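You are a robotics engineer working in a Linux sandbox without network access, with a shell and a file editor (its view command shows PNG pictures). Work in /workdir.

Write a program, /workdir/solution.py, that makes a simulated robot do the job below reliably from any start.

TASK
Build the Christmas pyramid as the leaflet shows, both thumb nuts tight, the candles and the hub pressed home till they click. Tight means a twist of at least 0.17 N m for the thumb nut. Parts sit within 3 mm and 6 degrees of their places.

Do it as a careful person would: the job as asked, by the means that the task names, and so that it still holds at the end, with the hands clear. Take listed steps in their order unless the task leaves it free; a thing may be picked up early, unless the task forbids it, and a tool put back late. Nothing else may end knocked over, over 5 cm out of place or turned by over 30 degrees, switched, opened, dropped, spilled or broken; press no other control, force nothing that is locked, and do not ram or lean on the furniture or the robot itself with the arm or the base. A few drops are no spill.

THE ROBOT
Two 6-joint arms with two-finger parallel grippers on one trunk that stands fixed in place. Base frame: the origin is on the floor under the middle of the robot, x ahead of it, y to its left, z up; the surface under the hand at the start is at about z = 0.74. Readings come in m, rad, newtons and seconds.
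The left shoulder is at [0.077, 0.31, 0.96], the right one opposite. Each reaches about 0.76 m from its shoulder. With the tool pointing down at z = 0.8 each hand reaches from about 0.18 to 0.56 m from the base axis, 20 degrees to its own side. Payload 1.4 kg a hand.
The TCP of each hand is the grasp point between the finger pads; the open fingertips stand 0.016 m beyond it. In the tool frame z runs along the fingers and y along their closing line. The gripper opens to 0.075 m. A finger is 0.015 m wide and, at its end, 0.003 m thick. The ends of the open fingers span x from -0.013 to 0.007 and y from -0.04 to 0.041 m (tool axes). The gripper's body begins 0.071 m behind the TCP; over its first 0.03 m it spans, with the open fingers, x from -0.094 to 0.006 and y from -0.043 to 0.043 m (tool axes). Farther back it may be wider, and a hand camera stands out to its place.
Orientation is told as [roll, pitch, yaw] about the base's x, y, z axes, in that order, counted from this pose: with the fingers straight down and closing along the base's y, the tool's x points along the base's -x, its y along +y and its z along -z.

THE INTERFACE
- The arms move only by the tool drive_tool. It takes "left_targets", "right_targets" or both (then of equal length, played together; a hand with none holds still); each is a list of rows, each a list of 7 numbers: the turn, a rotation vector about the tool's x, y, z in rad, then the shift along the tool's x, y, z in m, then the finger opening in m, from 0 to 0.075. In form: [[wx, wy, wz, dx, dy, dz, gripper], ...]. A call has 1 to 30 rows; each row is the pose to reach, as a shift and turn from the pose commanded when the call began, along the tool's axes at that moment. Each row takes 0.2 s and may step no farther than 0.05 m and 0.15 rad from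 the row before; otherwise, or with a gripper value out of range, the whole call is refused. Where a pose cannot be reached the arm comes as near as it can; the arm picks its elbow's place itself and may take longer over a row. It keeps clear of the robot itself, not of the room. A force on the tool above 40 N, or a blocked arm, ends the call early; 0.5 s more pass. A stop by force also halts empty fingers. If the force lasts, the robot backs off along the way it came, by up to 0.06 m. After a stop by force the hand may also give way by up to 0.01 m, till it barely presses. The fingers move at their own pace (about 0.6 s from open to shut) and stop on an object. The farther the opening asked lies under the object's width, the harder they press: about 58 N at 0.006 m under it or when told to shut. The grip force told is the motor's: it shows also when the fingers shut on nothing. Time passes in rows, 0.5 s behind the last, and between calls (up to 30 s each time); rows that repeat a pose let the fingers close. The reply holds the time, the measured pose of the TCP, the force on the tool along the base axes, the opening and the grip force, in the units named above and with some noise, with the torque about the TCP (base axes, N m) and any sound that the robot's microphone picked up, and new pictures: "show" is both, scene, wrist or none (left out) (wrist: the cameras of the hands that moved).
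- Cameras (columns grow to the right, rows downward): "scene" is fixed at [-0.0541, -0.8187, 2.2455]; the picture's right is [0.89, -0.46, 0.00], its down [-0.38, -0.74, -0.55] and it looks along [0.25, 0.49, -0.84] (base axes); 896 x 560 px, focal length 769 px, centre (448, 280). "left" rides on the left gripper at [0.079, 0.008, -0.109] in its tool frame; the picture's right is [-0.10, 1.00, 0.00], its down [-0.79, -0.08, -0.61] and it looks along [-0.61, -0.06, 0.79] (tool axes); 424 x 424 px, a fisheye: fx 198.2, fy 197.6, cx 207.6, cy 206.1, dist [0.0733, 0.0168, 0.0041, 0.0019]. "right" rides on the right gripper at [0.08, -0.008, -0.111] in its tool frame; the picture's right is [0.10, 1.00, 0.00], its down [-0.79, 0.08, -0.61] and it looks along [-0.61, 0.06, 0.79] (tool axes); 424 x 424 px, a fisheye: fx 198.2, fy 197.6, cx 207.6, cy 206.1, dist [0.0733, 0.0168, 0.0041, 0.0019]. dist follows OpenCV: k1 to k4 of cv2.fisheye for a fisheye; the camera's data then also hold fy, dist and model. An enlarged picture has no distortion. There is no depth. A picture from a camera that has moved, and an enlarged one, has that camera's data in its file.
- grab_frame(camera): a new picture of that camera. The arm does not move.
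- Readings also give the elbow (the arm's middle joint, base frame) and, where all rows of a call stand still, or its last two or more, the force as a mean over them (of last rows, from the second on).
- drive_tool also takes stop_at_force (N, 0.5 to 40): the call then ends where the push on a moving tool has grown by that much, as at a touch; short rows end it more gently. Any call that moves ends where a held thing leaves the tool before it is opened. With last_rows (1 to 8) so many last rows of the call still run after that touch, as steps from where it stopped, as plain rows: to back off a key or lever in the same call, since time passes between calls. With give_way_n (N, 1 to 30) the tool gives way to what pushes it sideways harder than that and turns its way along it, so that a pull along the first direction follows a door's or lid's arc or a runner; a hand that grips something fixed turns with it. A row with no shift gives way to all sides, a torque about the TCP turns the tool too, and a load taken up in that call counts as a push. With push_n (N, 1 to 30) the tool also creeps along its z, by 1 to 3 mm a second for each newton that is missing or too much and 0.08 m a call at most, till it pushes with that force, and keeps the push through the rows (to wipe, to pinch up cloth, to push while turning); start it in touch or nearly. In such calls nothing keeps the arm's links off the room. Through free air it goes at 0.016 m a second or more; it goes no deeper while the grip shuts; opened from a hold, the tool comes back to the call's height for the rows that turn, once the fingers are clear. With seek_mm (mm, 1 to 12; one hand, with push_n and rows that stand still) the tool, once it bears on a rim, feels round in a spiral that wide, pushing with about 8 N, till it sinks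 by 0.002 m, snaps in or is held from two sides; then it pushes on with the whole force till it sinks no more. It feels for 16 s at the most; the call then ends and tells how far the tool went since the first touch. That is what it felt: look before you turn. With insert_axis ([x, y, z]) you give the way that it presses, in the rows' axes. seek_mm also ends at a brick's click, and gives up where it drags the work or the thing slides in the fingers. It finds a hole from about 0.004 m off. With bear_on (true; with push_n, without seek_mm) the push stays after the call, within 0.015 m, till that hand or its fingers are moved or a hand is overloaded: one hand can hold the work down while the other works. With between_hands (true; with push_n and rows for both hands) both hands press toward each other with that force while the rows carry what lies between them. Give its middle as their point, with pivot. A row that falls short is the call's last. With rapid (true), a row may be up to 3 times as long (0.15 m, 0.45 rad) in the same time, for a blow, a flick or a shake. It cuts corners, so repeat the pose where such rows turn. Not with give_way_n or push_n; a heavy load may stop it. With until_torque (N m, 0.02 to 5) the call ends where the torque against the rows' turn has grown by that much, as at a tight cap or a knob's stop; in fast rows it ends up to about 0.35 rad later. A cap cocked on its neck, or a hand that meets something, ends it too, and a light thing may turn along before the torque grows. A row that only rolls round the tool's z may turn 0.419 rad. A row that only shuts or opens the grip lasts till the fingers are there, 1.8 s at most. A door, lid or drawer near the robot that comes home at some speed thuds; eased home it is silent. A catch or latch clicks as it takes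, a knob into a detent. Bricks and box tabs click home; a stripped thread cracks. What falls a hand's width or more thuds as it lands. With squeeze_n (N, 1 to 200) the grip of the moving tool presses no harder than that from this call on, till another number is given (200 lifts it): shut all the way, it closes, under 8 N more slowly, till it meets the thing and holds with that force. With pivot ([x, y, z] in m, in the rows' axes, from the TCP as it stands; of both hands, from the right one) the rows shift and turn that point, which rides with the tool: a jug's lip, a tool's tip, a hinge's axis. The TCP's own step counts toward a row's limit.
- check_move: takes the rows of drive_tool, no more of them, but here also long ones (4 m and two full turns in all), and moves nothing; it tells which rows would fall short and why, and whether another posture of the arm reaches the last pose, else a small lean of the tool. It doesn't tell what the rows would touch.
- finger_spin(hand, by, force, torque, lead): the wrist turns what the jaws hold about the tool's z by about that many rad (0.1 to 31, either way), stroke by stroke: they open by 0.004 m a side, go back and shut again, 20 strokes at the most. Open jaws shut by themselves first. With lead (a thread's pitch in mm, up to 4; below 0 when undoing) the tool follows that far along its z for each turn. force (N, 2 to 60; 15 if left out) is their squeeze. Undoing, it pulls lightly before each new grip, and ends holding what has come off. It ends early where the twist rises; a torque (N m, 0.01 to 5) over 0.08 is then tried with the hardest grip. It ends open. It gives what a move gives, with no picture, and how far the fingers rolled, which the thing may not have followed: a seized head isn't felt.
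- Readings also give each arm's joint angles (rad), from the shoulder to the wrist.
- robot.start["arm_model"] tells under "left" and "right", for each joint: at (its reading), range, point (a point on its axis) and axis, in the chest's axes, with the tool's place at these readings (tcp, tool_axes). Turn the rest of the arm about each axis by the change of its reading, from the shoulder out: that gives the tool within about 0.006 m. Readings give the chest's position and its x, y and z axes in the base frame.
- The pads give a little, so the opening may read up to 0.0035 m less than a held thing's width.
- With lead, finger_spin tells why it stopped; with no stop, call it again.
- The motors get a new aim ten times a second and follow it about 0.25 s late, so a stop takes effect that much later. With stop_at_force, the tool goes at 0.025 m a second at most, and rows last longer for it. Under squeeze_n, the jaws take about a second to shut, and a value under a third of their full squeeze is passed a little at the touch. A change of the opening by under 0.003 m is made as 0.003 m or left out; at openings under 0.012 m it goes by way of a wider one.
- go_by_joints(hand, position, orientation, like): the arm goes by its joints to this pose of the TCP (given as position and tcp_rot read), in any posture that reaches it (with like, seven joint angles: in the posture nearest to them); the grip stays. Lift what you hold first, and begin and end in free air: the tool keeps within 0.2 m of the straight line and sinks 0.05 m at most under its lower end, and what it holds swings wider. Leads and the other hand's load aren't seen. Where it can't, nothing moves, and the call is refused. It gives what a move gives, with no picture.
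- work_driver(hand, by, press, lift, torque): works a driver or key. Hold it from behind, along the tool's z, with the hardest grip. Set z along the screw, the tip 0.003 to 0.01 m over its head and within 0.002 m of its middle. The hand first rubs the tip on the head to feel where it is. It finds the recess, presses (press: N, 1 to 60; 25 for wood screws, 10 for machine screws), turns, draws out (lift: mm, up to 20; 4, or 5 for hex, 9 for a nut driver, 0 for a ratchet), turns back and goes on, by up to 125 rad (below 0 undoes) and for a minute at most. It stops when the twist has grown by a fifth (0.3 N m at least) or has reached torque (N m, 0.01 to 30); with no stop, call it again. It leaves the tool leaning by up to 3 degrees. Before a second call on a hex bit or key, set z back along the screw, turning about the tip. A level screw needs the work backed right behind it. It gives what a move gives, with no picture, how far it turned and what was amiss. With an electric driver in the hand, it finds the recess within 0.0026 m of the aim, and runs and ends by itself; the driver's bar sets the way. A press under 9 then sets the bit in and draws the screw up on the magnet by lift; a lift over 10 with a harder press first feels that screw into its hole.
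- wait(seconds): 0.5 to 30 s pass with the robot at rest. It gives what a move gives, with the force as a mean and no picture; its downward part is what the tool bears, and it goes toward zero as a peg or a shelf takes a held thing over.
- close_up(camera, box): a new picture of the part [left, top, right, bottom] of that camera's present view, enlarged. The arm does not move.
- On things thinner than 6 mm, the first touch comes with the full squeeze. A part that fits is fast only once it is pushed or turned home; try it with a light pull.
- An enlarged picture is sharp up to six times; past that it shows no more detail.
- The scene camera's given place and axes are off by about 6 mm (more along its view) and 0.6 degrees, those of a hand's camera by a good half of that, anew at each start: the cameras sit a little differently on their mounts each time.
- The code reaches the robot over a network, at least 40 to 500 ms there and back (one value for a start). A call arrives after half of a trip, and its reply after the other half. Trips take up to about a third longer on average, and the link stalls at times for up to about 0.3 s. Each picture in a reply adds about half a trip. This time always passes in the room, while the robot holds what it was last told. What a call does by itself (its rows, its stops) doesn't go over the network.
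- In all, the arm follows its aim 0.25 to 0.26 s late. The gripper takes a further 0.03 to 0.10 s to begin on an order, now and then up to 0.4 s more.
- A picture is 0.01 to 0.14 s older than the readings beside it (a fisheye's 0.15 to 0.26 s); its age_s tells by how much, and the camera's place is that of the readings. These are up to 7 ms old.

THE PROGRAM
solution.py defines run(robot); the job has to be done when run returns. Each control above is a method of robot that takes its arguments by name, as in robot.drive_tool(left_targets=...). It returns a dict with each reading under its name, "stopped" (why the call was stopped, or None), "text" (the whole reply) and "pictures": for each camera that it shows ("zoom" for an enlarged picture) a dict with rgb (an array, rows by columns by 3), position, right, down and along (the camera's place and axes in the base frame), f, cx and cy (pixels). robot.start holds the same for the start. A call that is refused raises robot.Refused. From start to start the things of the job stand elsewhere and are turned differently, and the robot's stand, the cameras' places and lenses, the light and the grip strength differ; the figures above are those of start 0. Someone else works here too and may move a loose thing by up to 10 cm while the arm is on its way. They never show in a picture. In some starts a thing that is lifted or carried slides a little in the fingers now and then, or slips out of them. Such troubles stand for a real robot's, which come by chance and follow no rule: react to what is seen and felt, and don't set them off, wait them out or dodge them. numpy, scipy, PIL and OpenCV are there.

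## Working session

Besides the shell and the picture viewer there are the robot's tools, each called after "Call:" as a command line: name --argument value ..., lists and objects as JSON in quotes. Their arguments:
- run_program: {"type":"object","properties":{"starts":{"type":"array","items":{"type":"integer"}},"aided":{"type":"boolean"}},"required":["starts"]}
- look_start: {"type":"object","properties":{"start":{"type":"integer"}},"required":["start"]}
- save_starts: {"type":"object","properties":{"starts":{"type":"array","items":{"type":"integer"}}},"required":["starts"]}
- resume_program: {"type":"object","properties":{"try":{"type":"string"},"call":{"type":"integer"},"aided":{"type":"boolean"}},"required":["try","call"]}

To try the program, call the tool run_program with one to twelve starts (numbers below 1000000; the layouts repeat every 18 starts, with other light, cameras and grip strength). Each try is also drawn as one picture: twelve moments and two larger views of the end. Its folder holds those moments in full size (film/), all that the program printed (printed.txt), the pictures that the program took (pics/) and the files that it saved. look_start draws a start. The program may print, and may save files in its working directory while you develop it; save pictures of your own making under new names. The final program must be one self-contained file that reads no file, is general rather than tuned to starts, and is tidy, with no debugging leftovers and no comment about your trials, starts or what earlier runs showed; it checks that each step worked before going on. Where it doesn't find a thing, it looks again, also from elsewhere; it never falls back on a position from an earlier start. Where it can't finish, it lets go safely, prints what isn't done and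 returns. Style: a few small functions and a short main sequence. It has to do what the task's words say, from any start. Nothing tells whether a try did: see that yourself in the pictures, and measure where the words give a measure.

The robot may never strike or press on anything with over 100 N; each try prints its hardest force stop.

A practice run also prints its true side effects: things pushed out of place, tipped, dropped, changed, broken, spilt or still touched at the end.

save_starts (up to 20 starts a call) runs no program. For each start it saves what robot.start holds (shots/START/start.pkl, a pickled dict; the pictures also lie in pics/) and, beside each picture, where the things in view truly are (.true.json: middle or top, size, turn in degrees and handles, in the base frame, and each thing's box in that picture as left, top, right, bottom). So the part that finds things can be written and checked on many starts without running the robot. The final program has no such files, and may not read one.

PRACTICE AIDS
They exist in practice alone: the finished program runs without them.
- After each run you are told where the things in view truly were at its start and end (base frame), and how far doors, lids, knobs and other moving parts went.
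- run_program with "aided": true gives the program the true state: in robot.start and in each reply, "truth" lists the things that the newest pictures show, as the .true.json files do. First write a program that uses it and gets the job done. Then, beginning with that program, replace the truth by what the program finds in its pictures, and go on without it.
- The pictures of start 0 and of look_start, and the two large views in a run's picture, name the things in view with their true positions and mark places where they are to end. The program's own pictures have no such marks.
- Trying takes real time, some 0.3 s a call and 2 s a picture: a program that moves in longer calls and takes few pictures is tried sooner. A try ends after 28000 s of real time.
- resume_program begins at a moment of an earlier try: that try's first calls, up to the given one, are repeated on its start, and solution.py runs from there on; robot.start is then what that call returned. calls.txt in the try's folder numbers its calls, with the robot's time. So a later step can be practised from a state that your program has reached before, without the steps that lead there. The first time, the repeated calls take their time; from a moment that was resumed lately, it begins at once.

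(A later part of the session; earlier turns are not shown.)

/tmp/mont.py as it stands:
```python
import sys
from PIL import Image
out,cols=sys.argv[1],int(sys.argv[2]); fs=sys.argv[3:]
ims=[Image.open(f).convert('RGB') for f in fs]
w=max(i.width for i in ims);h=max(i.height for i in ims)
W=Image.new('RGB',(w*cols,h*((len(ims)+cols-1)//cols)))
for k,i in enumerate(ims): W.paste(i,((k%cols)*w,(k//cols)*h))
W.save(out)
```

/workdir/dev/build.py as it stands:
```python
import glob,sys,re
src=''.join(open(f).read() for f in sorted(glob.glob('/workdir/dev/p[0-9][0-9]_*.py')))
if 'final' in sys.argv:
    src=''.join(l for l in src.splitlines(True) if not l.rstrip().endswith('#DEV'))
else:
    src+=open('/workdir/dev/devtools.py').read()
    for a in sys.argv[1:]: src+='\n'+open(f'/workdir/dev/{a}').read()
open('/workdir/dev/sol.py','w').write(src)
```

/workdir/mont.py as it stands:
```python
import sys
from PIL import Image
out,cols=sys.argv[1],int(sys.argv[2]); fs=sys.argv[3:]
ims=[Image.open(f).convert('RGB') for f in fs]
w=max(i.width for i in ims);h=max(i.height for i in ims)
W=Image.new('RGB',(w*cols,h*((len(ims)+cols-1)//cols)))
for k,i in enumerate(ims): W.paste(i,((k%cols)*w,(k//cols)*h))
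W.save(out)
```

Call:
run_program --starts '[102,103,104,105,106,107,108,109,110,111,113,116]'

```text
start 102: the program ran to its end; ended at 1266 s after 802 calls; force stops 0; side effects: none; picture: runs/038_start102/film.png
truly, at the start (base frame, m): pyramid base middle [0.449, -0.071, 0.802], turned 16.0 degrees; turntable middle [0.519, 0.295, 0.807], turned 89.0 degrees; column middle [0.547, 0.1, 0.789], turned -90.0 degrees; column middle [0.613, 0.1, 0.789], turned -90.0 degrees; cross bar middle [0.416, 0.26, 0.761], turned -89.0 degrees; vane middle [0.4, -0.222, 0.762], turned -15.0 degrees; vane middle [0.411, -0.35, 0.762], turned -93.0 degrees; vane middle [0.483, -0.251, 0.762], turned -93.0 degrees; vane middle [0.479, -0.353, 0.762], turned -93.0 degrees; vane middle [0.551, -0.254, 0.762], turned -93.0 degrees; vane middle [0.547, -0.356, 0.762], turned -93.0 degrees; thumb nut middle [0.635, -0.21, 0.768], turned -175.0 degrees; battery candle middle [0.475, 0.2, 0.776], turned -90.0 degrees; thumb nut middle [0.64, -0.27, 0.768], turned 71.0 degrees; battery candle middle [0.475, 0.12, 0.776], turned -90.0 degrees; vane hub middle [0.623, -0.4, 0.781], turned -118.0 degrees
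truly, at the end (base frame, m): pyramid base middle [0.4, -0.033, 0.802], turned 88.0 degrees; turntable middle [0.4, -0.032, 0.825], turned 13.0 degrees; column middle [0.398, -0.094, 0.799], turned 125.0 degrees; column middle [0.402, 0.029, 0.799], turned -113.0 degrees; cross bar middle [0.4, -0.032, 0.847], turned -92.0 degrees; vane middle [0.4, -0.222, 0.762], turned -15.0 degrees; vane middle [0.411, -0.35, 0.762], turned -93.0 degrees; vane middle [0.483, -0.251, 0.762], turned -93.0 degrees; vane middle [0.479, -0.353, 0.762], turned -93.0 degrees; vane middle [0.551, -0.254, 0.762], turned -93.0 degrees; vane middle [0.547, -0.356, 0.762], turned -93.0 degrees; thumb nut middle [0.635, -0.21, 0.768], turned -175.0 degrees; battery candle middle [0.462, -0.034, 0.791], turned -110.0 degrees; thumb nut middle [0.64, -0.27, 0.768], turned 71.0 degrees; battery candle middle [0.338, -0.031, 0.791], turned 39.0 degrees; vane hub middle [0.623, -0.4, 0.781], turned -118.0 degrees
undone ['nut', 'hub', 'vane']

start 103: the program ran to its end; ended at 1258 s after 854 calls; force stops 0; side effects: none; picture: runs/038_start103/film.png
truly, at the start (base frame, m): pyramid base middle [0.436, -0.073, 0.802], turned -82.0 degrees; turntable middle [0.463, 0.201, 0.813], turned -89.0 degrees; column middle [0.427, 0.095, 0.789], turned -89.0 degrees; column middle [0.493, 0.096, 0.789], turned -89.0 degrees; cross bar middle [0.315, 0.253, 0.761], turned -178.0 degrees; vane middle [0.232, -0.234, 0.751], turned -100.0 degrees; vane middle [0.269, -0.35, 0.754], turned -4.0 degrees; vane middle [0.367, -0.27, 0.762], turned -90.0 degrees; vane middle [0.367, -0.372, 0.762], turned -90.0 degrees; vane middle [0.435, -0.27, 0.762], turned -90.0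 degrees; vane middle [0.435, -0.372, 0.762], turned -90.0 degrees; thumb nut middle [0.488, -0.153, 0.752], turned -1.0 degrees; battery candle middle [0.353, 0.194, 0.776], turned -89.0 degrees; thumb nut middle [0.508, -0.307, 0.768], turned -90.0 degrees; battery candle middle [0.354, 0.114, 0.776], turned -89.0 degrees; vane hub middle [0.519, -0.417, 0.781], turned 70.0 degrees
truly, at the end (base frame, m): pyramid base middle [0.332, -0.053, 0.802], turned -90.0 degrees; turntable middle [0.332, -0.053, 0.825], turned -166.0 degrees; column middle [0.332, 0.009, 0.799], turned -113.0 degrees; column middle [0.333, -0.115, 0.799], turned -142.0 degrees; cross bar middle [0.333, -0.053, 0.847], turned 91.0 degrees; vane middle [0.303, 0.0, 0.903], turned 119.0 degrees; vane middle [0.363, -0.001, 0.903], turned 59.0 degrees; vane middle [0.392, -0.055, 0.903], turned -1.0 degrees; vane middle [0.361, -0.106, 0.903], turned -61.0 degrees; vane middle [0.271, -0.052, 0.903], turned 179.0 degrees; vane middle [0.3, -0.105, 0.903], turned -121.0 degrees; thumb nut middle [0.488, -0.153, 0.752], turned -1.0 degrees; battery candle middle [0.353, 0.194, 0.776], turned -89.0 degrees; thumb nut middle [0.508, -0.307, 0.768], turned -90.0 degrees; battery candle middle [0.354, 0.114, 0.776], turned -89.0 degrees; vane hub middle [0.332, -0.053, 0.905], turned -61.0 degrees
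undone ['candle', 'nut']

start 104: the program ran to its end; ended at 1367 s after 817 calls; force stops 0; side effects: none; picture: runs/038_start104/film.png
truly, at the start (base frame, m): pyramid base middle [0.491, 0.032, 0.802], turned -10.0 degrees; turntable middle [0.61, 0.392, 0.807], turned -119.0 degrees; column middle [0.547, 0.2, 0.789], turned -90.0 degrees; column middle [0.613, 0.2, 0.789], turned -90.0 degrees; cross bar middle [0.392, 0.244, 0.761], turned -122.0 degrees; vane middle [0.398, -0.148, 0.762], turned -97.0 degrees; vane middle [0.386, -0.25, 0.762], turned -97.0 degrees; vane middle [0.465, -0.156, 0.762], turned -97.0 degrees; vane middle [0.453, -0.257, 0.762], turned -97.0 degrees; vane middle [0.533, -0.164, 0.762], turned -97.0 degrees; vane middle [0.521, -0.265, 0.762], turned -97.0 degrees; thumb nut middle [0.685, -0.155, 0.752], turned -7.0 degrees; battery candle middle [0.475, 0.3, 0.776], turned -90.0 degrees; thumb nut middle [0.596, -0.172, 0.768], turned -163.0 degrees; battery candle middle [0.475, 0.22, 0.776], turned -90.0 degrees; vane hub middle [0.642, -0.32, 0.775], turned 6.0 degrees
truly, at the end (base frame, m): pyramid base middle [0.406, 0.0, 0.802], turned -92.0 degrees; turntable middle [0.406, 0.0, 0.825], turned -152.0 degrees; column middle [0.408, 0.062, 0.799], turned -98.0 degrees; column middle [0.404, -0.062, 0.799], turned -99.0 degrees; cross bar middle [0.406, 0.001, 0.847], turned 88.0 degrees; vane middle [0.398, -0.148, 0.762], turned -97.0 degrees; vane middle [0.386, -0.25, 0.762], turned -97.0 degrees; vane middle [0.465, -0.156, 0.762], turned -97.0 degrees; vane middle [0.453, -0.257, 0.762], turned -97.0 degrees; vane middle [0.533, -0.164, 0.762], turned -97.0 degrees; vane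 middle [0.521, -0.265, 0.762], turned -97.0 degrees; thumb nut middle [0.685, -0.155, 0.752], turned -7.0 degrees; battery candle middle [0.344, 0.002, 0.791], turned 107.0 degrees; thumb nut middle [0.596, -0.172, 0.768], turned -163.0 degrees; battery candle middle [0.468, -0.002, 0.791], turned -94.0 degrees; vane hub middle [0.642, -0.32, 0.775], turned 6.0 degrees
undone ['nut', 'hub', 'vane']

start 105: the program ran to its end; ended at 1680 s after 1091 calls; force stops 0; side effects: none; picture: runs/038_start105/film.png
truly, at the start (base frame, m): pyramid base middle [0.501, 0.069, 0.802], turned -21.0 degrees; turntable middle [0.535, 0.355, 0.813], turned -90.0 degrees; column middle [0.497, 0.25, 0.789], turned -90.0 degrees; column middle [0.563, 0.25, 0.789], turned -90.0 degrees; cross bar middle [0.334, 0.354, 0.761], turned -84.0 degrees; vane middle [0.337, -0.074, 0.762], turned -123.0 degrees; vane middle [0.349, -0.222, 0.762], turned -90.0 degrees; vane middle [0.417, -0.12, 0.762], turned -90.0 degrees; vane middle [0.417, -0.222, 0.762], turned -90.0 degrees; vane middle [0.485, -0.12, 0.762], turned -90.0 degrees; vane middle [0.485, -0.222, 0.762], turned -90.0 degrees; thumb nut middle [0.589, -0.29, 0.753], turned -32.0 degrees; battery candle middle [0.425, 0.35, 0.776], turned -90.0 degrees; thumb nut middle [0.637, -0.148, 0.752], turned 14.0 degrees; battery candle middle [0.425, 0.27, 0.776], turned -90.0 degrees; vane hub middle [0.555, -0.228, 0.781], turned -90.0 degrees
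truly, at the end (base frame, m): pyramid base middle [0.362, 0.043, 0.802], turned -104.0 degrees; turntable middle [0.362, 0.043, 0.825], turned 51.0 degrees; column middle [0.377, 0.104, 0.799], turned 169.0 degrees; column middle [0.347, -0.016, 0.799], turned -131.0 degrees; cross bar middle [0.363, 0.043, 0.847], turned 76.0 degrees; vane middle [0.314, 0.081, 0.904], turned 141.0 degrees; vane middle [0.353, -0.017, 0.903], turned -99.0 degrees; vane middle [0.409, 0.005, 0.903], turned -39.0 degrees; vane middle [0.371, 0.103, 0.903], turned 81.0 degrees; vane middle [0.305, 0.021, 0.903], turned -159.0 degrees; vane middle [0.418, 0.065, 0.903], turned 21.0 degrees; thumb nut middle [0.589, -0.295, 0.753], turned -30.0 degrees; battery candle middle [0.425, 0.35, 0.776], turned -90.0 degrees; thumb nut middle [0.637, -0.148, 0.752], turned 14.0 degrees; battery candle middle [0.425, 0.27, 0.776], turned -90.0 degrees; vane hub middle [0.362, 0.043, 0.905], turned 141.0 degrees
476 Setback: the vane is not seen where it should be.
624 Setback: the vane is not seen in its seat.
undone ['candle', 'nut']

start 106: the program ran to its end; ended at 1101 s after 793 calls; force stops 0; side effects: none; picture: runs/038_start106/film.png
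truly, at the start (base frame, m): pyramid base middle [0.49, 0.089, 0.802], turned -177.0 degrees; turntable middle [0.585, 0.405, 0.813], turned -90.0 degrees; column middle [0.547, 0.3, 0.789], turned -90.0 degrees; column middle [0.613, 0.3, 0.789], turned -90.0 degrees; cross bar middle [0.4, 0.424, 0.761], turned -67.0 degrees; vane middle [0.381, -0.099, 0.762], turned -87.0 degrees; vane middle [0.386, -0.201, 0.762], turned -87.0 degrees; vane middle [0.449, -0.096, 0.762], turned -87.0 degrees; vane middle [0.454, -0.198, 0.762], turned -87.0 degrees; vane middle [0.516, -0.092, 0.762], turned -87.0 degrees; vane middle [0.522, -0.194, 0.762], turned -87.0 degrees; thumb nut middle [0.679, -0.063, 0.753], turned 72.0 degrees; battery candle middle [0.475, 0.4, 0.776], turned -90.0 degrees; thumb nut middle [0.612, -0.128, 0.768], turned 74.0 degrees; battery candle middle [0.475, 0.32, 0.776], turned -90.0 degrees; vane hub middle [0.627, -0.226, 0.781], turned -140.0 degrees
truly, at the end (base frame, m): pyramid base middle [0.402, 0.049, 0.802], turned 91.0 degrees; turntable middle [0.402, 0.049, 0.825], turned -134.0 degrees; column middle [0.402, 0.111, 0.799], turned -81.0 degrees; column middle [0.403, -0.014, 0.799], turned -98.0 degrees; cross bar middle [0.403, 0.049, 0.847], turned -89.0 degrees; vane middle [0.381, -0.099, 0.762], turned -87.0 degrees; vane middle [0.386, -0.201, 0.762], turned -87.0 degrees; vane middle [0.449, -0.096, 0.762], turned -87.0 degrees; vane middle [0.454, -0.198, 0.762], turned -87.0 degrees; vane middle [0.516, -0.092, 0.762], turned -87.0 degrees; vane middle [0.522, -0.194, 0.762], turned -87.0 degrees; thumb nut middle [0.679, -0.063, 0.753], turned 72.0 degrees; battery candle middle [0.464, 0.05, 0.791], turned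 -150.0 degrees; thumb nut middle [0.612, -0.128, 0.768], turned 74.0 degrees; battery candle middle [0.34, 0.048, 0.791], turned 102.0 degrees; vane hub middle [0.627, -0.226, 0.781], turned -140.0 degrees
undone ['nut', 'hub', 'vane']

start 107: the program ran to its end; ended at 1249 s after 842 calls; force stops 0; side effects: none; picture: runs/038_start107/film.png
truly, at the start (base frame, m): pyramid base middle [0.454, 0.009, 0.802], turned 112.0 degrees; turntable middle [0.509, 0.395, 0.807], turned 73.0 degrees; column middle [0.467, 0.201, 0.789], turned -89.0 degrees; column middle [0.533, 0.202, 0.789], turned -89.0 degrees; cross bar middle [0.321, 0.259, 0.761], turned -89.0 degrees; vane middle [0.302, -0.186, 0.762], turned -90.0 degrees; vane middle [0.303, -0.288, 0.762], turned -90.0 degrees; vane middle [0.37, -0.186, 0.762], turned -90.0 degrees; vane middle [0.371, -0.288, 0.762], turned -90.0 degrees; vane middle [0.438, -0.185, 0.762], turned -90.0 degrees; vane middle [0.439, -0.287, 0.762], turned -90.0 degrees; thumb nut middle [0.585, -0.103, 0.753], turned 133.0 degrees; battery candle middle [0.394, 0.3, 0.776], turned -89.0 degrees; thumb nut middle [0.498, -0.179, 0.768], turned 165.0 degrees; battery candle middle [0.395, 0.22, 0.776], turned -89.0 degrees; vane hub middle [0.564, -0.311, 0.776], turned -11.0 degrees
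truly, at the end (base frame, m): pyramid base middle [0.367, -0.009, 0.802], turned 93.0 degrees; turntable middle [0.367, -0.009, 0.825], turned -10.0 degrees; column middle [0.363, 0.053, 0.799], turned -109.0 degrees; column middle [0.37, -0.071, 0.799], turned -104.0 degrees; cross bar middle [0.366, -0.009, 0.847], turned -87.0 degrees; vane middle [0.306, -0.015, 0.903], turned -175.0 degrees; vane middle [0.427, -0.004, 0.903], turned 5.0 degrees; vane middle [0.332, 0.04, 0.903], turned 125.0 degrees; vane middle [0.392, 0.046, 0.903], turned 65.0 degrees; vane middle [0.402, -0.059, 0.903], turned -55.0 degrees; vane middle [0.341, -0.064, 0.903], turned -115.0 degrees; thumb nut middle [0.585, -0.103, 0.753], turned 133.0 degrees; battery candle middle [0.394, 0.3, 0.776], turned -89.0 degrees; thumb nut middle [0.495, -0.178, 0.768], turned 165.0 degrees; battery candle middle [0.395, 0.22, 0.776], turned -89.0 degrees; vane hub middle [0.367, -0.009, 0.905], turned 65.0 degrees
undone ['candle', 'nut']

start 108: the program ran to its end; ended at 1178 s after 834 calls; force stops 0; side effects: none; picture: runs/038_start108/film.png
truly, at the start (base frame, m): pyramid base middle [0.41, 0.026, 0.802], turned -72.0 degrees; turntable middle [0.487, 0.307, 0.813], turned -88.0 degrees; column middle [0.452, 0.201, 0.789], turned -88.0 degrees; column middle [0.518, 0.203, 0.789], turned -88.0 degrees; cross bar middle [0.34, 0.38, 0.757], turned 150.0 degrees; vane middle [0.312, -0.223, 0.762], turned -84.0 degrees; vane middle [0.323, -0.325, 0.762], turned -84.0 degrees; vane middle [0.38, -0.216, 0.762], turned -84.0 degrees; vane middle [0.39, -0.318, 0.762], turned -84.0 degrees; vane middle [0.474, -0.17, 0.762], turned -99.0 degrees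; vane middle [0.458, -0.311, 0.762], turned -84.0 degrees; thumb nut middle [0.54, -0.233, 0.768], turned -49.0 degrees; battery candle middle [0.378, 0.299, 0.776], turned -88.0 degrees; thumb nut middle [0.62, -0.136, 0.752], turned 39.0 degrees; battery candle middle [0.38, 0.219, 0.776], turned -88.0 degrees; vane hub middle [0.528, -0.309, 0.781], turned -84.0 degrees
truly, at the end (base frame, m): pyramid base middle [0.351, -0.02, 0.802], turned -89.0 degrees; turntable middle [0.351, -0.02, 0.825], turned -134.0 degrees; column middle [0.35, 0.042, 0.799], turned -107.0 degrees; column middle [0.351, -0.082, 0.799], turned -142.0 degrees; cross bar middle [0.35, -0.02, 0.847], turned 91.0 degrees; vane middle [0.312, -0.223, 0.762], turned -84.0 degrees; vane middle [0.323, -0.325, 0.762], turned -84.0 degrees; vane middle [0.38, -0.216, 0.762], turned -84.0 degrees; vane middle [0.39, -0.318, 0.762], turned -84.0 degrees; vane middle [0.474, -0.17, 0.762], turned -99.0 degrees; vane middle [0.458, -0.311, 0.762], turned -84.0 degrees; thumb nut middle [0.54, -0.233, 0.768], turned -49.0 degrees; battery candle middle [0.413, -0.019, 0.791], turned -118.0 degrees; thumb nut middle [0.62, -0.136, 0.752], turned 39.0 degrees; battery candle middle [0.289, -0.021, 0.791], turned 63.0 degrees; vane hub middle [0.528, -0.309, 0.781], turned -84.0 degrees
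undone ['nut', 'hub', 'vane']

start 109: the program ran to its end; ended at 1471 s after 891 calls; force stops 0; side effects: none; picture: runs/038_start109/film.png
truly, at the start (base frame, m): pyramid base middle [0.529, 0.034, 0.802], turned -25.0 degrees; turntable middle [0.551, 0.395, 0.806], turned -36.0 degrees; column middle [0.513, 0.199, 0.789], turned -91.0 degrees; column middle [0.579, 0.198, 0.789], turned -91.0 degrees; cross bar middle [0.355, 0.276, 0.761], turned -68.0 degrees; vane middle [0.349, -0.17, 0.762], turned -90.0 degrees; vane middle [0.607, -0.171, 0.75], turned 81.0 degrees; vane middle [0.417, -0.17, 0.762], turned -90.0 degrees; vane middle [0.417, -0.272, 0.762], turned -90.0 degrees; vane middle [0.476, -0.133, 0.762], turned -76.0 degrees; vane middle [0.485, -0.272, 0.762], turned -90.0 degrees; thumb nut middle [0.353, -0.261, 0.768], turned -106.0 degrees; battery candle middle [0.443, 0.3, 0.776], turned -91.0 degrees; thumb nut middle [0.547, -0.172, 0.768], turned -2.0 degrees; battery candle middle [0.441, 0.22, 0.776], turned -91.0 degrees; vane hub middle [0.583, -0.309, 0.781], turned -121.0 degrees
truly, at the end (base frame, m): pyramid base middle [0.358, 0.014, 0.802], turned 89.0 degrees; turntable middle [0.358, 0.013, 0.825], turned 44.0 degrees; column middle [0.358, 0.076, 0.799], turned -111.0 degrees; column middle [0.357, -0.049, 0.799], turned -105.0 degrees; cross bar middle [0.358, 0.013, 0.847], turned -91.0 degrees; vane middle [0.315, 0.057, 0.903], turned 134.0 degrees; vane middle [0.416, 0.029, 0.903], turned 14.0 degrees; vane middle [0.4, -0.03, 0.903], turned -46.0 degrees; vane middle [0.342, -0.045, 0.903], turned -106.0 degrees; vane middle [0.374, 0.072, 0.903], turned 74.0 degrees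; vane middle [0.299, -0.002, 0.903], turned -166.0 degrees; thumb nut middle [0.353, -0.26, 0.768], turned -107.0 degrees; battery candle middle [0.443, 0.3, 0.776], turned -91.0 degrees; thumb nut middle [0.545, -0.171, 0.768], turned 4.0 degrees; battery candle middle [0.441, 0.22, 0.776], turned -91.0 degrees; vane hub middle [0.358, 0.013, 0.905], turned 74.0 degrees
undone ['candle', 'nut']

start 110: the program ran to its end; ended at 1004 s after 788 calls; force stops 0; side effects: none; picture: runs/038_start110/film.png
truly, at the start (base frame, m): pyramid base middle [0.443, 0.043, 0.802], turned 10.0 degrees; turntable middle [0.467, 0.394, 0.807], turned 151.0 degrees; column middle [0.497, 0.2, 0.789], turned -90.0 degrees; column middle [0.563, 0.2, 0.789], turned -90.0 degrees; cross bar middle [0.331, 0.296, 0.761], turned 73.0 degrees; vane middle [0.318, -0.081, 0.751], turned -167.0 degrees; vane middle [0.349, -0.272, 0.762], turned -90.0 degrees; vane middle [0.417, -0.17, 0.762], turned -90.0 degrees; vane middle [0.417, -0.272, 0.762], turned -90.0 degrees; vane middle [0.485, -0.17, 0.762], turned -90.0 degrees; vane middle [0.485, -0.272, 0.762], turned -90.0 degrees; thumb nut middle [0.584, -0.035, 0.753], turned -2.0 degrees; battery candle middle [0.425, 0.3, 0.776], turned -90.0 degrees; thumb nut middle [0.591, -0.209, 0.768], turned -73.0 degrees; battery candle middle [0.425, 0.22, 0.776], turned -90.0 degrees; vane hub middle [0.612, -0.308, 0.775], turned 115.0 degrees
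truly, at the end (base frame, m): pyramid base middle [0.356, 0.032, 0.802], turned 89.0 degrees; turntable middle [0.356, 0.032, 0.825], turned 74.0 degrees; column middle [0.357, 0.094, 0.799], turned -13.0 degrees; column middle [0.355, -0.03, 0.799], turned -127.0 degrees; cross bar middle [0.357, 0.032, 0.847], turned -91.0 degrees; vane middle [0.318, -0.081, 0.751], turned -167.0 degrees; vane middle [0.349, -0.272, 0.762], turned -90.0 degrees; vane middle [0.417, -0.17, 0.762], turned -90.0 degrees; vane middle [0.417, -0.272, 0.762], turned -90.0 degrees; vane middle [0.485, -0.17, 0.762], turned -90.0 degrees; vane middle [0.485, -0.272, 0.762], turned -90.0 degrees; thumb nut middle [0.584, -0.035, 0.753], turned -2.0 degrees; battery candle middle [0.418, 0.031, 0.791], turned 17.0 degrees; thumb nut middle [0.591, -0.209, 0.768], turned -73.0 degrees; battery candle middle [0.294, 0.033, 0.791], turned -178.0 degrees; vane hub middle [0.612, -0.308, 0.775], turned 115.0 degrees
undone ['nut', 'hub', 'vane']

start 111: the program ran to its end; ended at 1575 s after 955 calls; force stops 0; side effects: none; picture: runs/038_start111/film.png
truly, at the start (base frame, m): pyramid base middle [0.418, 0.012, 0.802], turned -91.0 degrees; turntable middle [0.535, 0.305, 0.813], turned -90.0 degrees; column middle [0.497, 0.2, 0.789], turned -90.0 degrees; column middle [0.563, 0.2, 0.789], turned -90.0 degrees; cross bar middle [0.331, 0.363, 0.761], turned -76.0 degrees; vane middle [0.338, -0.137, 0.762], turned -112.0 degrees; vane middle [0.334, -0.273, 0.762], turned -96.0 degrees; vane middle [0.412, -0.178, 0.762], turned -96.0 degrees; vane middle [0.402, -0.28, 0.762], turned -96.0 degrees; vane middle [0.48, -0.185, 0.762], turned -96.0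 degrees; vane middle [0.47, -0.287, 0.762], turned -96.0 degrees; thumb nut middle [0.541, -0.148, 0.768], turned -141.0 degrees; battery candle middle [0.425, 0.3, 0.776], turned -90.0 degrees; thumb nut middle [0.586, -0.209, 0.768], turned -104.0 degrees; battery candle middle [0.425, 0.22, 0.776], turned -90.0 degrees; vane hub middle [0.573, -0.314, 0.781], turned -110.0 degrees
truly, at the end (base frame, m): pyramid base middle [0.352, 0.034, 0.802], turned -90.0 degrees; turntable middle [0.352, 0.034, 0.825], turned 129.0 degrees; column middle [0.352, 0.096, 0.799], turned -115.0 degrees; column middle [0.352, -0.028, 0.799], turned -105.0 degrees; cross bar middle [0.352, 0.033, 0.847], turned -90.0 degrees; vane middle [0.303, 0.069, 0.903], turned 144.0 degrees; vane middle [0.401, -0.002, 0.903], turned -36.0 degrees; vane middle [0.358, 0.094, 0.903], turned 84.0 degrees; vane middle [0.296, 0.009, 0.903], turned -156.0 degrees; vane middle [0.407, 0.058, 0.903], turned 24.0 degrees; vane middle [0.346, -0.027, 0.903], turned -96.0 degrees; thumb nut middle [0.54, -0.148, 0.768], turned -141.0 degrees; battery candle middle [0.426, 0.3, 0.776], turned -90.0 degrees; thumb nut middle [0.586, -0.209, 0.768], turned -104.0 degrees; battery candle middle [0.425, 0.22, 0.776], turned -90.0 degrees; vane hub middle [0.352, 0.034, 0.905], turned -156.0 degrees
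1309 Setback: the vane is not where it was.
undone ['candle', 'nut']

start 113: the program ran to its end; ended at 1559 s after 1010 calls; force stops 0; side effects: none; picture: runs/038_start113/film.png
truly, at the start (base frame, m): pyramid base middle [0.458, 0.014, 0.802], turned 159.0 degrees; turntable middle [0.531, 0.308, 0.813], turned -83.0 degrees; column middle [0.506, 0.199, 0.789], turned -83.0 degrees; column middle [0.571, 0.207, 0.789], turned -83.0 degrees; cross bar middle [0.333, 0.246, 0.761], turned 65.0 degrees; vane middle [0.356, -0.187, 0.762], turned -97.0 degrees; vane middle [0.344, -0.289, 0.762], turned -97.0 degrees; vane middle [0.423, -0.195, 0.762], turned -97.0 degrees; vane middle [0.411, -0.297, 0.762], turned -97.0 degrees; vane middle [0.491, -0.203, 0.762], turned -97.0 degrees; vane middle [0.479, -0.304, 0.762], turned -97.0 degrees; thumb nut middle [0.588, -0.216, 0.768], turned 27.0 degrees; battery candle middle [0.423, 0.29, 0.776], turned -83.0 degrees; thumb nut middle [0.533, -0.251, 0.768], turned -77.0 degrees; battery candle middle [0.432, 0.211, 0.776], turned -83.0 degrees; vane hub middle [0.604, -0.326, 0.775], turned 32.0 degrees
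truly, at the end (base frame, m): pyramid base middle [0.361, -0.006, 0.802], turned 90.0 degrees; turntable middle [0.361, -0.006, 0.825], turned 156.0 degrees; column middle [0.362, 0.056, 0.799], turned -113.0 degrees; column middle [0.361, -0.069, 0.799], turned -125.0 degrees; cross bar middle [0.361, -0.006, 0.847], turned -90.0 degrees; vane middle [0.422, -0.004, 0.903], turned 3.0 degrees; vane middle [0.333, -0.06, 0.903], turned -117.0 degrees; vane middle [0.301, -0.009, 0.903], turned -177.0 degrees; vane middle [0.394, -0.057, 0.903], turned -57.0 degrees; vane middle [0.329, 0.045, 0.903], turned 123.0 degrees; vane middle [0.389, 0.047, 0.903], turned 63.0 degrees; thumb nut middle [0.588, -0.216, 0.768], turned 27.0 degrees; battery candle middle [0.423, 0.29, 0.776], turned -83.0 degrees; thumb nut middle [0.533, -0.251, 0.768], turned -77.0 degrees; battery candle middle [0.432, 0.211, 0.776], turned -83.0 degrees; vane hub middle [0.361, -0.006, 0.905], turned 63.0 degrees
1134 Setback: no grasp brings the vane to its place.
undone ['candle', 'nut']

start 116: the program ran to its end; ended at 2147 s after 1528 calls; force stops 0; side effects: pyramid vane0 on the floor; picture: runs/038_start116/film.png
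truly, at the start (base frame, m): pyramid base middle [0.415, 0.01, 0.802], turned 126.0 degrees; turntable middle [0.565, 0.392, 0.807], turned 79.0 degrees; column middle [0.497, 0.2, 0.789], turned -90.0 degrees; column middle [0.563, 0.2, 0.789], turned -90.0 degrees; cross bar middle [0.344, 0.323, 0.761], turned -105.0 degrees; vane middle [0.31, -0.167, 0.754], turned 10.0 degrees; vane middle [0.337, -0.289, 0.762], turned -92.0 degrees; vane middle [0.409, -0.19, 0.762], turned -92.0 degrees; vane middle [0.405, -0.292, 0.762], turned -92.0 degrees; vane middle [0.477, -0.193, 0.762], turned -92.0 degrees; vane middle [0.473, -0.295, 0.762], turned -92.0 degrees; thumb nut middle [0.542, -0.143, 0.768], turned 49.0 degrees; battery candle middle [0.425, 0.3, 0.776], turned -90.0 degrees; thumb nut middle [0.546, -0.245, 0.768], turned -90.0 degrees; battery candle middle [0.425, 0.22, 0.776], turned -90.0 degrees; vane hub middle [0.56, -0.311, 0.781], turned -23.0 degrees
truly, at the end (base frame, m): pyramid base middle [0.377, 0.0, 0.802], turned 91.0 degrees; turntable middle [0.377, 0.0, 0.825], turned -13.0 degrees; column middle [0.376, 0.062, 0.799], turned -120.0 degrees; column middle [0.378, -0.062, 0.799], turned -100.0 degrees; cross bar middle [0.376, 0.0, 0.847], turned 91.0 degrees; vane middle [0.09, -0.315, 0.011], turned -151.0 degrees; vane middle [0.409, -0.052, 0.903], turned -58.0 degrees; vane middle [0.316, -0.002, 0.903], turned -178.0 degrees; vane middle [0.345, 0.051, 0.903], turned 122.0 degrees; vane middle [0.405, 0.053, 0.903], turned 62.0 degrees; vane middle [0.348, -0.054, 0.903], turned -118.0 degrees; thumb nut middle [0.541, -0.143, 0.768], turned 49.0 degrees; battery candle middle [0.425, 0.3, 0.776], turned -90.0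 degrees; thumb nut middle [0.545, -0.245, 0.768], turned -90.0 degrees; battery candle middle [0.425, 0.22, 0.776], turned -90.0 degrees; vane hub middle [0.377, 0.0, 0.905], turned 2.0 degrees
1562 Setback: a vane is not found.
1708 Setback: a vane is not found.
1853 Setback: a vane is not found.
2001 Setback: a vane is not found.
GIVE UP vane
undone ['candle', 'nut', 'vane']
```

```bash
cd /workdir/dev; python3 build.py && cp sol.py ../solution.py; cd /workdir/runs; for s in 105 113 116 111; do echo == $s; grep -E "DROP|GIVE UP|TROUBLE|SET DOWN|HAND OVER|plan vane|LEFT vane|SWING|STUCK" 038_start$s/dev.log | grep -v "test drop" | cut -c1-100 | head -40; done; grep -h "IN HAND" 038_start*/dev.log | cut -c1-150
```

```text
== 105
173 STUCK
295 plan vane left 0.59 (8.0 0.0 19.5 mm | 0.0 180.0 0.0 deg) 
317 DROP vane [332.52 -62.83 814.52]
424 plan vane right 6.65 (18.0 -10.0 12.6 mm | 0.0 151.8 96.7 deg) True
444 HAND OVER (66.0 17.3 22.0 mm | 120.0 0.0 0.0 deg)
476 TROUBLE the vane is not seen where it should be 
480 SET DOWN vane 1 [ 0.26  0.97 -0.   -0.97  0.26  0.   -0.    0.    1.    0.48  0.12  0.75]
591 plan vane right 6.53 (20.8 -8.1 14.8 mm | -129.1 -7.9 17.0 deg) True
624 LEFT vane True False
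624 TROUBLE the vane is not seen in its seat 
722 plan vane right 1.09 (14.2 -0.0 21.8 mm | -173.9 0.0 46.6 deg) 
742 DROP vane [ 474.89 -110.17  818.61]
844 plan vane right 2.23 (16.8 -0.0 19.8 mm | -166.3 0.0 68.9 deg) 
862 DROP vane [ 401.64 -103.46  827.28]
963 plan vane right 0.81 (10.7 -0.0 19.1 mm | -178.5 0.0 23.5 deg) 
981 DROP vane [ 346.42 -175.34  832.19]
1081 plan vane right 3.00 (66.0 -17.3 2.0 mm | -60.0 0.0 0.0 deg) True
1105 HAND OVER (8.0 0.0 19.5 mm | 0.0 180.0 0.0 deg)
1150 LEFT vane True False
1165 plan vane right 0.81 (10.7 -0.0 19.1 mm | -178.5 0.0 23.5 deg) 
1184 DROP vane [ 392.63 -161.89  853.41]
1284 plan vane right 3.08 (71.2 -16.7 2.3 mm | -59.6 -13.6 7.9 deg) True
1304 HAND OVER (8.0 0.0 19.5 mm | 0.0 180.0 0.0 deg)
1353 LEFT vane True False
1353 SWING 25.164473231567744 0.7538791673393643
1388 plan vane right 0.90 (10.7 -0.0 19.1 mm | -178.5 0.0 23.5 deg) 
1418 LEFT vane True False
1418 SWING 59.99999999999999 0.7663184121202801
1435 SWING 21.068178524872536 0.7878824435789653
1466 plan vane right 3.49 (33.2 0.0 -4.2 mm | 0.0 -45.0 0.0 deg) True
1485 HAND OVER (10.7 -0.0 19.1 mm | -178.5 0.0 23.5 deg)
1542 LEFT vane True False
1542 SWING 59.99999999999999 0.76355709056359
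1564 SWING 59.99999999999999 0.7805735197296202
1583 SWING 23.03554866311922 0.776187306080233
1607 plan vane right 3.44 (0.0 9.9 -18.9 mm | 35.2 -35.2 84.9 deg) True
1622 HAND OVER (8.0 0.0 19.5 mm | 0.0 180.0 0.0 deg)
1671 LEFT vane True False
== 113
318 plan vane right 0.86 (13.2 -0.0 18.1 mm | -173.9 0.0 46.6 deg) 
337 DROP vane [ 352.34 -183.67  802.02]
441 plan vane right 2.97 (66.0 -17.3 2.0 mm | -60.0 0.0 0.0 deg) True
461 HAND OVER (10.7 0.0 19.1 mm | -0.0 -165.0 -0.0 deg)
510 LEFT vane True False
527 plan vane right 0.51 (10.7 -0.0 19.1 mm | -178.5 0.0 23.5 deg) 
544 DROP vane [ 416.18 -189.07  819.1 ]
648 plan vane right 0.83 (10.7 -0.0 19.1 mm | -178.5 0.0 23.5 deg) 
676 LEFT vane True False
686 plan vane right 0.96 (11.2 -0.0 23.1 mm | -178.5 0.0 23.5 deg) 
704 DROP vane [ 460.88 -180.09  848.33]
807 plan vane right 0.82 (11.2 -0.0 23.1 mm | -178.5 0.0 23.5 deg) 
838 LEFT vane True False
838 SWING 59.99999999999999 0.779348617321837
866 plan vane right 0.88 (11.2 -0.0 23.1 mm | -178.5 0.0 23.5 deg) 
884 DROP vane [ 335.24 -250.47  821.41]
986 plan vane right 15.64 (18.0 -11.5 8.0 mm | -90.0 0.0 0.0 deg) True
1004 HAND OVER (66.0 17.3 22.0 mm | 120.0 0.0 0.0 deg)
1041 HAND OVER (0.6 0.0 16.4 mm | 166.3 -0.0 68.9 deg)
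1072 HAND OVER (-0.0 -0.0 -23.0 mm | -0.0 0.0 90.0 deg)
1106 HAND OVER (13.2 -0.0 18.1 mm | -173.9 0.0 46.6 deg)
1134 TROUBLE no grasp brings the vane to its place 
1137 SET DOWN vane 1 [-0.97 -0.26 -0.    0.26 -0.97 -0.   -0.   -0.    1.    0.41 -0.21  0.77]
1241 plan vane right 0.87 (11.2 -0.0 23.1 mm | -178.5 0.0 23.5 deg) 
1259 DROP vane [ 408.26 -293.64  819.64]
1362 plan vane right 2.63 (2.8 0.0 18.1 mm | 0.0 150.0 0.0 deg) 
1413 LEFT vane True False
1424 plan vane right 0.88 (11.2 -0.0 23.1 mm | -178.5 0.0 23.5 deg) 
1460 LEFT vane True False
1460 SWING -59.99999999999999 0.7796567725988741
1479 SWING -59.99999999999999 0.7864023227424443
1498 SWING -33.74982825956739 0.465401604170409
1525 plan vane right 0.76 (13.2 -0.0 18.1 mm | -173.9 0.0 46.6 deg) 
1553 LEFT vane True False
== 116
196 STUCK
297 plan vane left 1.84 (10.7 -0.0 19.1 mm | -178.5 0.0 23.5 deg) 
323 DROP vane [ 298.66 -160.54  823.94]
499 plan vane right 0.81 (13.2 -0.0 18.1 mm | -173.9 0.0 46.6 deg) 
517 DROP vane [ 372.86 -156.09  870.2 ]
690 plan vane right 1.77 (17.5 -0.0 22.5 mm | -166.3 0.0 68.9 deg) 
719 LEFT vane True False
719 SWING -39.568020757012626 0.4396588039997069
746 plan vane right 0.80 (8.0 0.0 19.5 mm | 0.0 180.0 0.0 deg) 
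760 DROP vane [ 454.37 -185.6   833.91]
934 plan vane right 3.31 (66.0 -17.3 2.0 mm | -60.0 0.0 0.0 deg) True
959 HAND OVER (10.7 0.0 19.1 mm | -0.0 -165.0 -0.0 deg)
1011 LEFT vane True False
1027 plan vane right 0.53 (10.7 -0.0 19.1 mm | -178.5 0.0 23.5 deg) 
1045 DROP vane [ 321.49 -278.43  826.64]
1223 plan vane right 1.25 (8.0 0.0 19.5 mm | 0.0 180.0 0.0 deg) 
1248 LEFT vane True False
1261 plan vane right 0.54 (10.7 -0.0 19.1 mm | -178.5 0.0 23.5 deg) 
1279 DROP vane [ 383.09 -280.88  824.04]
1456 plan vane right 3.50 (0.0 9.9 -18.9 mm | 35.2 -35.2 84.9 deg) True
1472 HAND OVER (11.2 -0.0 23.1 mm | -178.5 0.0 23.5 deg)
1515 LEFT vane True False
1531 plan vane right 0.56 (10.7 -0.0 19.1 mm | -178.5 0.0 23.5 deg) 
1562 LEFT vane True False
1562 TROUBLE a vane is not found 
1708 TROUBLE a vane is not found 
1853 TROUBLE a vane is not found 
2001 TROUBLE a vane is not found 
2001 GIVE UP vane
== 111
287 STUCK
348 plan vane right 0.71 (13.2 -0.0 18.1 mm | -173.9 0.0 46.6 deg) 
366 DROP vane [ 340.16 -132.12  806.02]
484 plan vane right 0.71 (13.2 -0.0 18.1 mm | -173.9 0.0 46.6 deg) 
514 LEFT vane True False
514 SWING 31.532519587995807 0.5352602391602165
541 plan vane right 0.65 (10.7 -0.0 19.1 mm | -178.5 0.0 23.5 deg) 
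561 DROP vane [ 390.72 -147.73  838.13]
684 plan vane right 0.64 (10.7 -0.0 19.1 mm | -178.5 0.0 23.5 deg) 
716 LEFT vane True False
716 SWING 59.99999999999999 0.5597641688800319
744 plan vane right 1.09 (11.2 -0.0 23.1 mm | -178.5 0.0 23.5 deg) 
765 DROP vane [ 433.83 -140.86  863.14]
887 plan vane right 1.88 (17.5 -0.0 22.5 mm | -166.3 0.0 68.9 deg) 
921 LEFT vane True False
921 SWING 59.99999999999999 0.6773929660079974
939 SWING 29.623191718413295 0.5166745797376222
967 plan vane right 1.00 (11.2 -0.0 23.1 mm | -178.5 0.0 23.5 deg) 
986 DROP vane [ 333.51 -254.75  812.49]
1106 plan vane right 0.93 (13.2 -0.0 18.1 mm | -173.9 0.0 46.6 deg) 
1141 LEFT vane True False
1141 SWING 59.99999999999999 0.5467070033483008
1171 plan vane right 1.06 (11.2 -0.0 23.1 mm | -178.5 0.0 23.5 deg) 
1192 DROP vane [ 390.44 -254.32  834.13]
1309 TROUBLE the vane is not where it was 
1416 plan vane right 1.08 (11.2 -0.0 23.1 mm | -178.5 0.0 23.5 deg) 
1455 LEFT vane True False
1455 SWING 59.99999999999999 0.8112567804936616
1474 SWING 31.646148849407865 0.7697941789760436
1501 plan vane right 3.45 (0.0 9.9 -18.9 mm | 35.2 -35.2 84.9 deg) True
1516 HAND OVER (8.0 0.0 19.5 mm | 0.0 180.0 0.0 deg)
1565 LEFT vane True False
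334 IN HAND [0.33 0.59 0.57 0.58 0.54 0.46 0.4  0.41 0.35 0.3  0.32 0.29 0.43 0.44 0.5 ]
477 IN HAND [ 0.   -0.01 -0.02 -0.03 -0.04 -0.05  0.03  0.1   0.27  0.3   0.33  0.27  0.38  0.41  0.41]
137 IN HAND [0.86 0.83 0.85 0.86 0.84 0.84 0.83 0.81 0.8  0.8  0.78 0.54 0.54 0.56 0.55]
534 IN HAND [0.43 0.52 0.44 0.72 0.69 0.7  0.6  0.69 0.4  0.36 0.31 0.33 0.31 0.33 0.32]
141 IN HAND [0.45 0.85 0.84 0.84 0.83 0.82 0.81 0.8  0.79 0.78 0.76 0.76 0.74 0.44 0.59]
1134 IN HAND [0.86 0.83 0.34 0.3  0.27 0.2  0.23 0.24 0.14 0.12 0.16 0.19 0.14 0.13 0.15]
```

```bash
cd /workdir/runs; F=""; for s in 102 104 105 106 108 110 113; do n=$(grep -A1 "IN HAND" 038_start$s/dev.log | grep "see v" | awk '{print $3}'); for v in $n; do F="$F 038_start$s/$v.jpg"; done; grep -A1 "IN HAND" 038_start$s/dev.log | grep "see v" | sed "s/^/$s /"; done; awk '$1>=424 && $1<=490' 038_start105/dev.log | grep -v miss | cut -c1-150; python3 /workdir/mont.py /tmp/m.png 3 $F
```

```text
104 334 see v033 cand 0.60/54 s4.0 d11.1/3.8
105 477 see v078 MOVED1 | vane 0.74/69 s6.9 d20.2/18.3
106 137 see v015 turn 0.85/166 s11.2 d28.8/0.7
106 534 see v064 cand 0.74/57 s3.7 d14.3/6.9
108 141 see v015 turn 0.85/170 s9.9 d27.1/1.2
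113 1134 see v166 vane 0.86/115 s0.2 d0.3/0.2
424   drive r 36  at [283.1 -24.9 827.6] aim-at [ 0.92 -3.78 -5.11] F [-0.7, -1.1, 1.0] w 74.5 0.1 
424 ACCEPT True vane 0.80 [277.22 -12.3  751.87] [-0.24 -0.9   0.35] 0.80/69 0.47/110 0.35/0 0.36/0
424 see v069 
424 see v070 
424 plan vane right 6.65 (18.0 -10.0 12.6 mm | 0.0 151.8 96.7 deg) True
429   drive r 2  at [282.9 -25.1 827.4] aim-at [0.89 0.47 0.91] F [-0.9, -0.6, -0.2] w 30.4 0.1 
429 travel right 8 [2.66 3.35]
436   drive r 40  at [280.6 -44.3 869.7] aim-at [ 22.74   8.06 -80.9 ] F [4.3, 5.5, -0.9] w 28.6 0.0 
438   drive r 40  at [305.2 -33.8 795.8] aim-at [-1.86 -2.44 -7.  ] F [-0.6, 1.3, 3.0] w 28.6 0.0 
438 see v071 base 0.81/102 s2.9 d2.8/0.6 | turn 0.77/95 s1.8 d0.8/1.6 | colu 0.81/72 s1.3 d0.4/0.4 | bar 0.88/93 s1.4 d0.5/0.2 | vane 0.81/145 s3.4 d2
440   drive r 6  at [305.6 -34.3 772.1] aim-at [ 0.53 -3.1  -4.4 ] F [0.8, 1.1, 0.9] w 28.6 0.0 
440 see v072 base 0.71/100 s1.6 d1.0/0.1 | turn 0.76/119 s1.2 d0.5/0.2 | colu 0.78/72 s2.0 d0.5/0.8 | bar 0.77/70 s2.3 d0.5/0.5 | vane 0.72/139 s1.4 d
442   drive r 5  at [304.7 -32.8 757.4] aim-at [-0.7  -1.81 -3.86] F [0.4, -0.6, 1.8] w 28.6 0.0 
442 grasp error (-0.4 1.3 0.7 mm | -0.2 -0.2 0.1 deg)
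443   drive r 2 {'squeeze_n': 40} at [304.7 -32.7 757.4] aim-at [0.81 0.48 0.62] F [1.9, 3.2, -0.1] w 16.2 38.6 
444   drive r 7  at [304.4 -33.5 784.9] aim-at [3.1  4.09 8.97] F [-0.3, -0.6, -1.8] w 16.2 38.2 
444 see v073 base 0.77/112 s1.8 d1.3/0.3 | turn 0.78/136 s1.4 d0.3/0.2 | colu 0.77/68 s1.2 d0.3/0.4 | colu 0.83/15 s2.1 d0.7/0.3 | bar 0.81/89 s1.5 d0
444 in hand (-3.5 3.1 1.1 mm | 6.8 -1.2 -4.4 deg)
444 put cost inf
444 meeting 2.50 [ 0.44 -0.09  0.85] [0.18 0.85 1.34 0.82 0.74 0.34] [ 0.46  0.98  1.81 -0.97  0.45 -1.73]
444 HAND OVER (66.0 17.3 22.0 mm | 120.0 0.0 0.0 deg)
444 travel right 9 [1.26 4.  ]
454   drive r 46  at [447.9 -71.3 968.7] aim-at [  13.29  -28.71 -103.34] F [-6.7, -2.2, -2.7] w 16.2 38.3 
458   drive r 46  at [ 460.9 -101.3  858.1] aim-at [0.29 1.29 7.26] F [6.5, -0.6, -1.2] w 16.2 38.3 
458 see v074 MOVED1 | vane 0.65/129 s6.1 d10.3/12.8
458 travel left 0 [  4.   -19.66]
465   drive l 39  at [591.8  22.5 877.6] aim-at [-96.24 -77.63 -61.2 ] F [-6.1, 1.8, 4.8] w 14.1 0.0 
468   drive l 39  at [500.3 -53.4 824.3] aim-at [-4.74 -1.73 -7.9 ] F [1.8, 0.7, 1.3] w 14.1 0.1 
468 see v075 MOVED1 | vane 0.72/81 s3.8 d5.5/8.1
470   drive l 8  at [527.6 -86.2 818. ] aim-at [-12.69   3.43 -43.47] F [-7.6, 3.9, 13.4] w 14.1 0.1  the left forearm leant on something, up to 14 N
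470 see v076 vane 0.75/67 s4.6 d3.3/1.6
472   drive l 10  at [526.1 -98.7 824.5] aim-at [-14.79  -1.6  -39.72] F [0.1, 1.8, 6.4] w 14.1 0.1  the left forearm leant on something, up to 14 N
472 grasp error (33.0 -38.9 -3.6 mm | 7.2 5.8 -17.9 deg)
473   drive l 2 {'squeeze_n': 40} at [527.6 -97.7 827.1] aim-at [-2.12 -1.5  -3.24] F [4.4, -0.9, -2.9] w 0.0 10.1  the left forearm leant on somethin
475   drive r 2  at [ 459.8 -101.7  858.1] aim-at [1.88 0.16 1.15] F [-1.5, -0.2, -0.1] w 26.0 0.0 
476   drive r 7  at [ 460.6 -129.1  880.2] aim-at [ 3.37 -0.49 12.41] F [4.5, 1.4, -3.7] w 26.0 0.1 
476 see v077 
476 TROUBLE the vane is not seen where it should be 
477   drive l 2 {'squeeze_n': 40} at [528.  -97.2 827.2] aim-at [-1.02 -1.   -0.74] F [3.7, -0.8, -2.2] w 0.0 9.7 
477 IN HAND [ 0.   -0.01 -0.02 -0.03 -0.04 -0.05  0.03  0.1   0.27  0.3   0.33  0.27  0.38  0.41  0.41]
477 see v078 MOVED1 | vane 0.74/69 s6.9 d20.2/18.3
480   drive l 7  at [526.4 -96.6 854.7] aim-at [ 0.99 -1.86  7.48] F [4.5, -1.5, -4.2] w 0.0 10.1 
480 SET DOWN vane 1 [ 0.26  0.97 -0.   -0.97  0.26  0.   -0.    0.    1.    0.48  0.12  0.75]
480 GET CLEAR left -0.001177357647999859
482   drive l 6  at [535.3 -85.1 861.2] aim-at [ 4.65 -0.31 13.27] F [0.0, -0.3, -2.7] w 0.0 9.6 
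482 travel left 1 [4. 4.]
486   drive l 20  at [529.7 190.6 865.6] aim-at [-1.27  3.7  -6.22] F [1.3, -1.7, 2.4] w 0.0 10.2 
488   drive l 9  at [527.4 191.3 823.1] aim-at [3.61 0.77 0.02] F [-1.7, 1.4, 3.4] w 0.0 10.0 
489   drive l 2  at [527.7 190.1 823.8] aim-at [-0.6   0.71 -0.96] F [-0.2, 0.3, 0.5] w 10.9 0.1 
```

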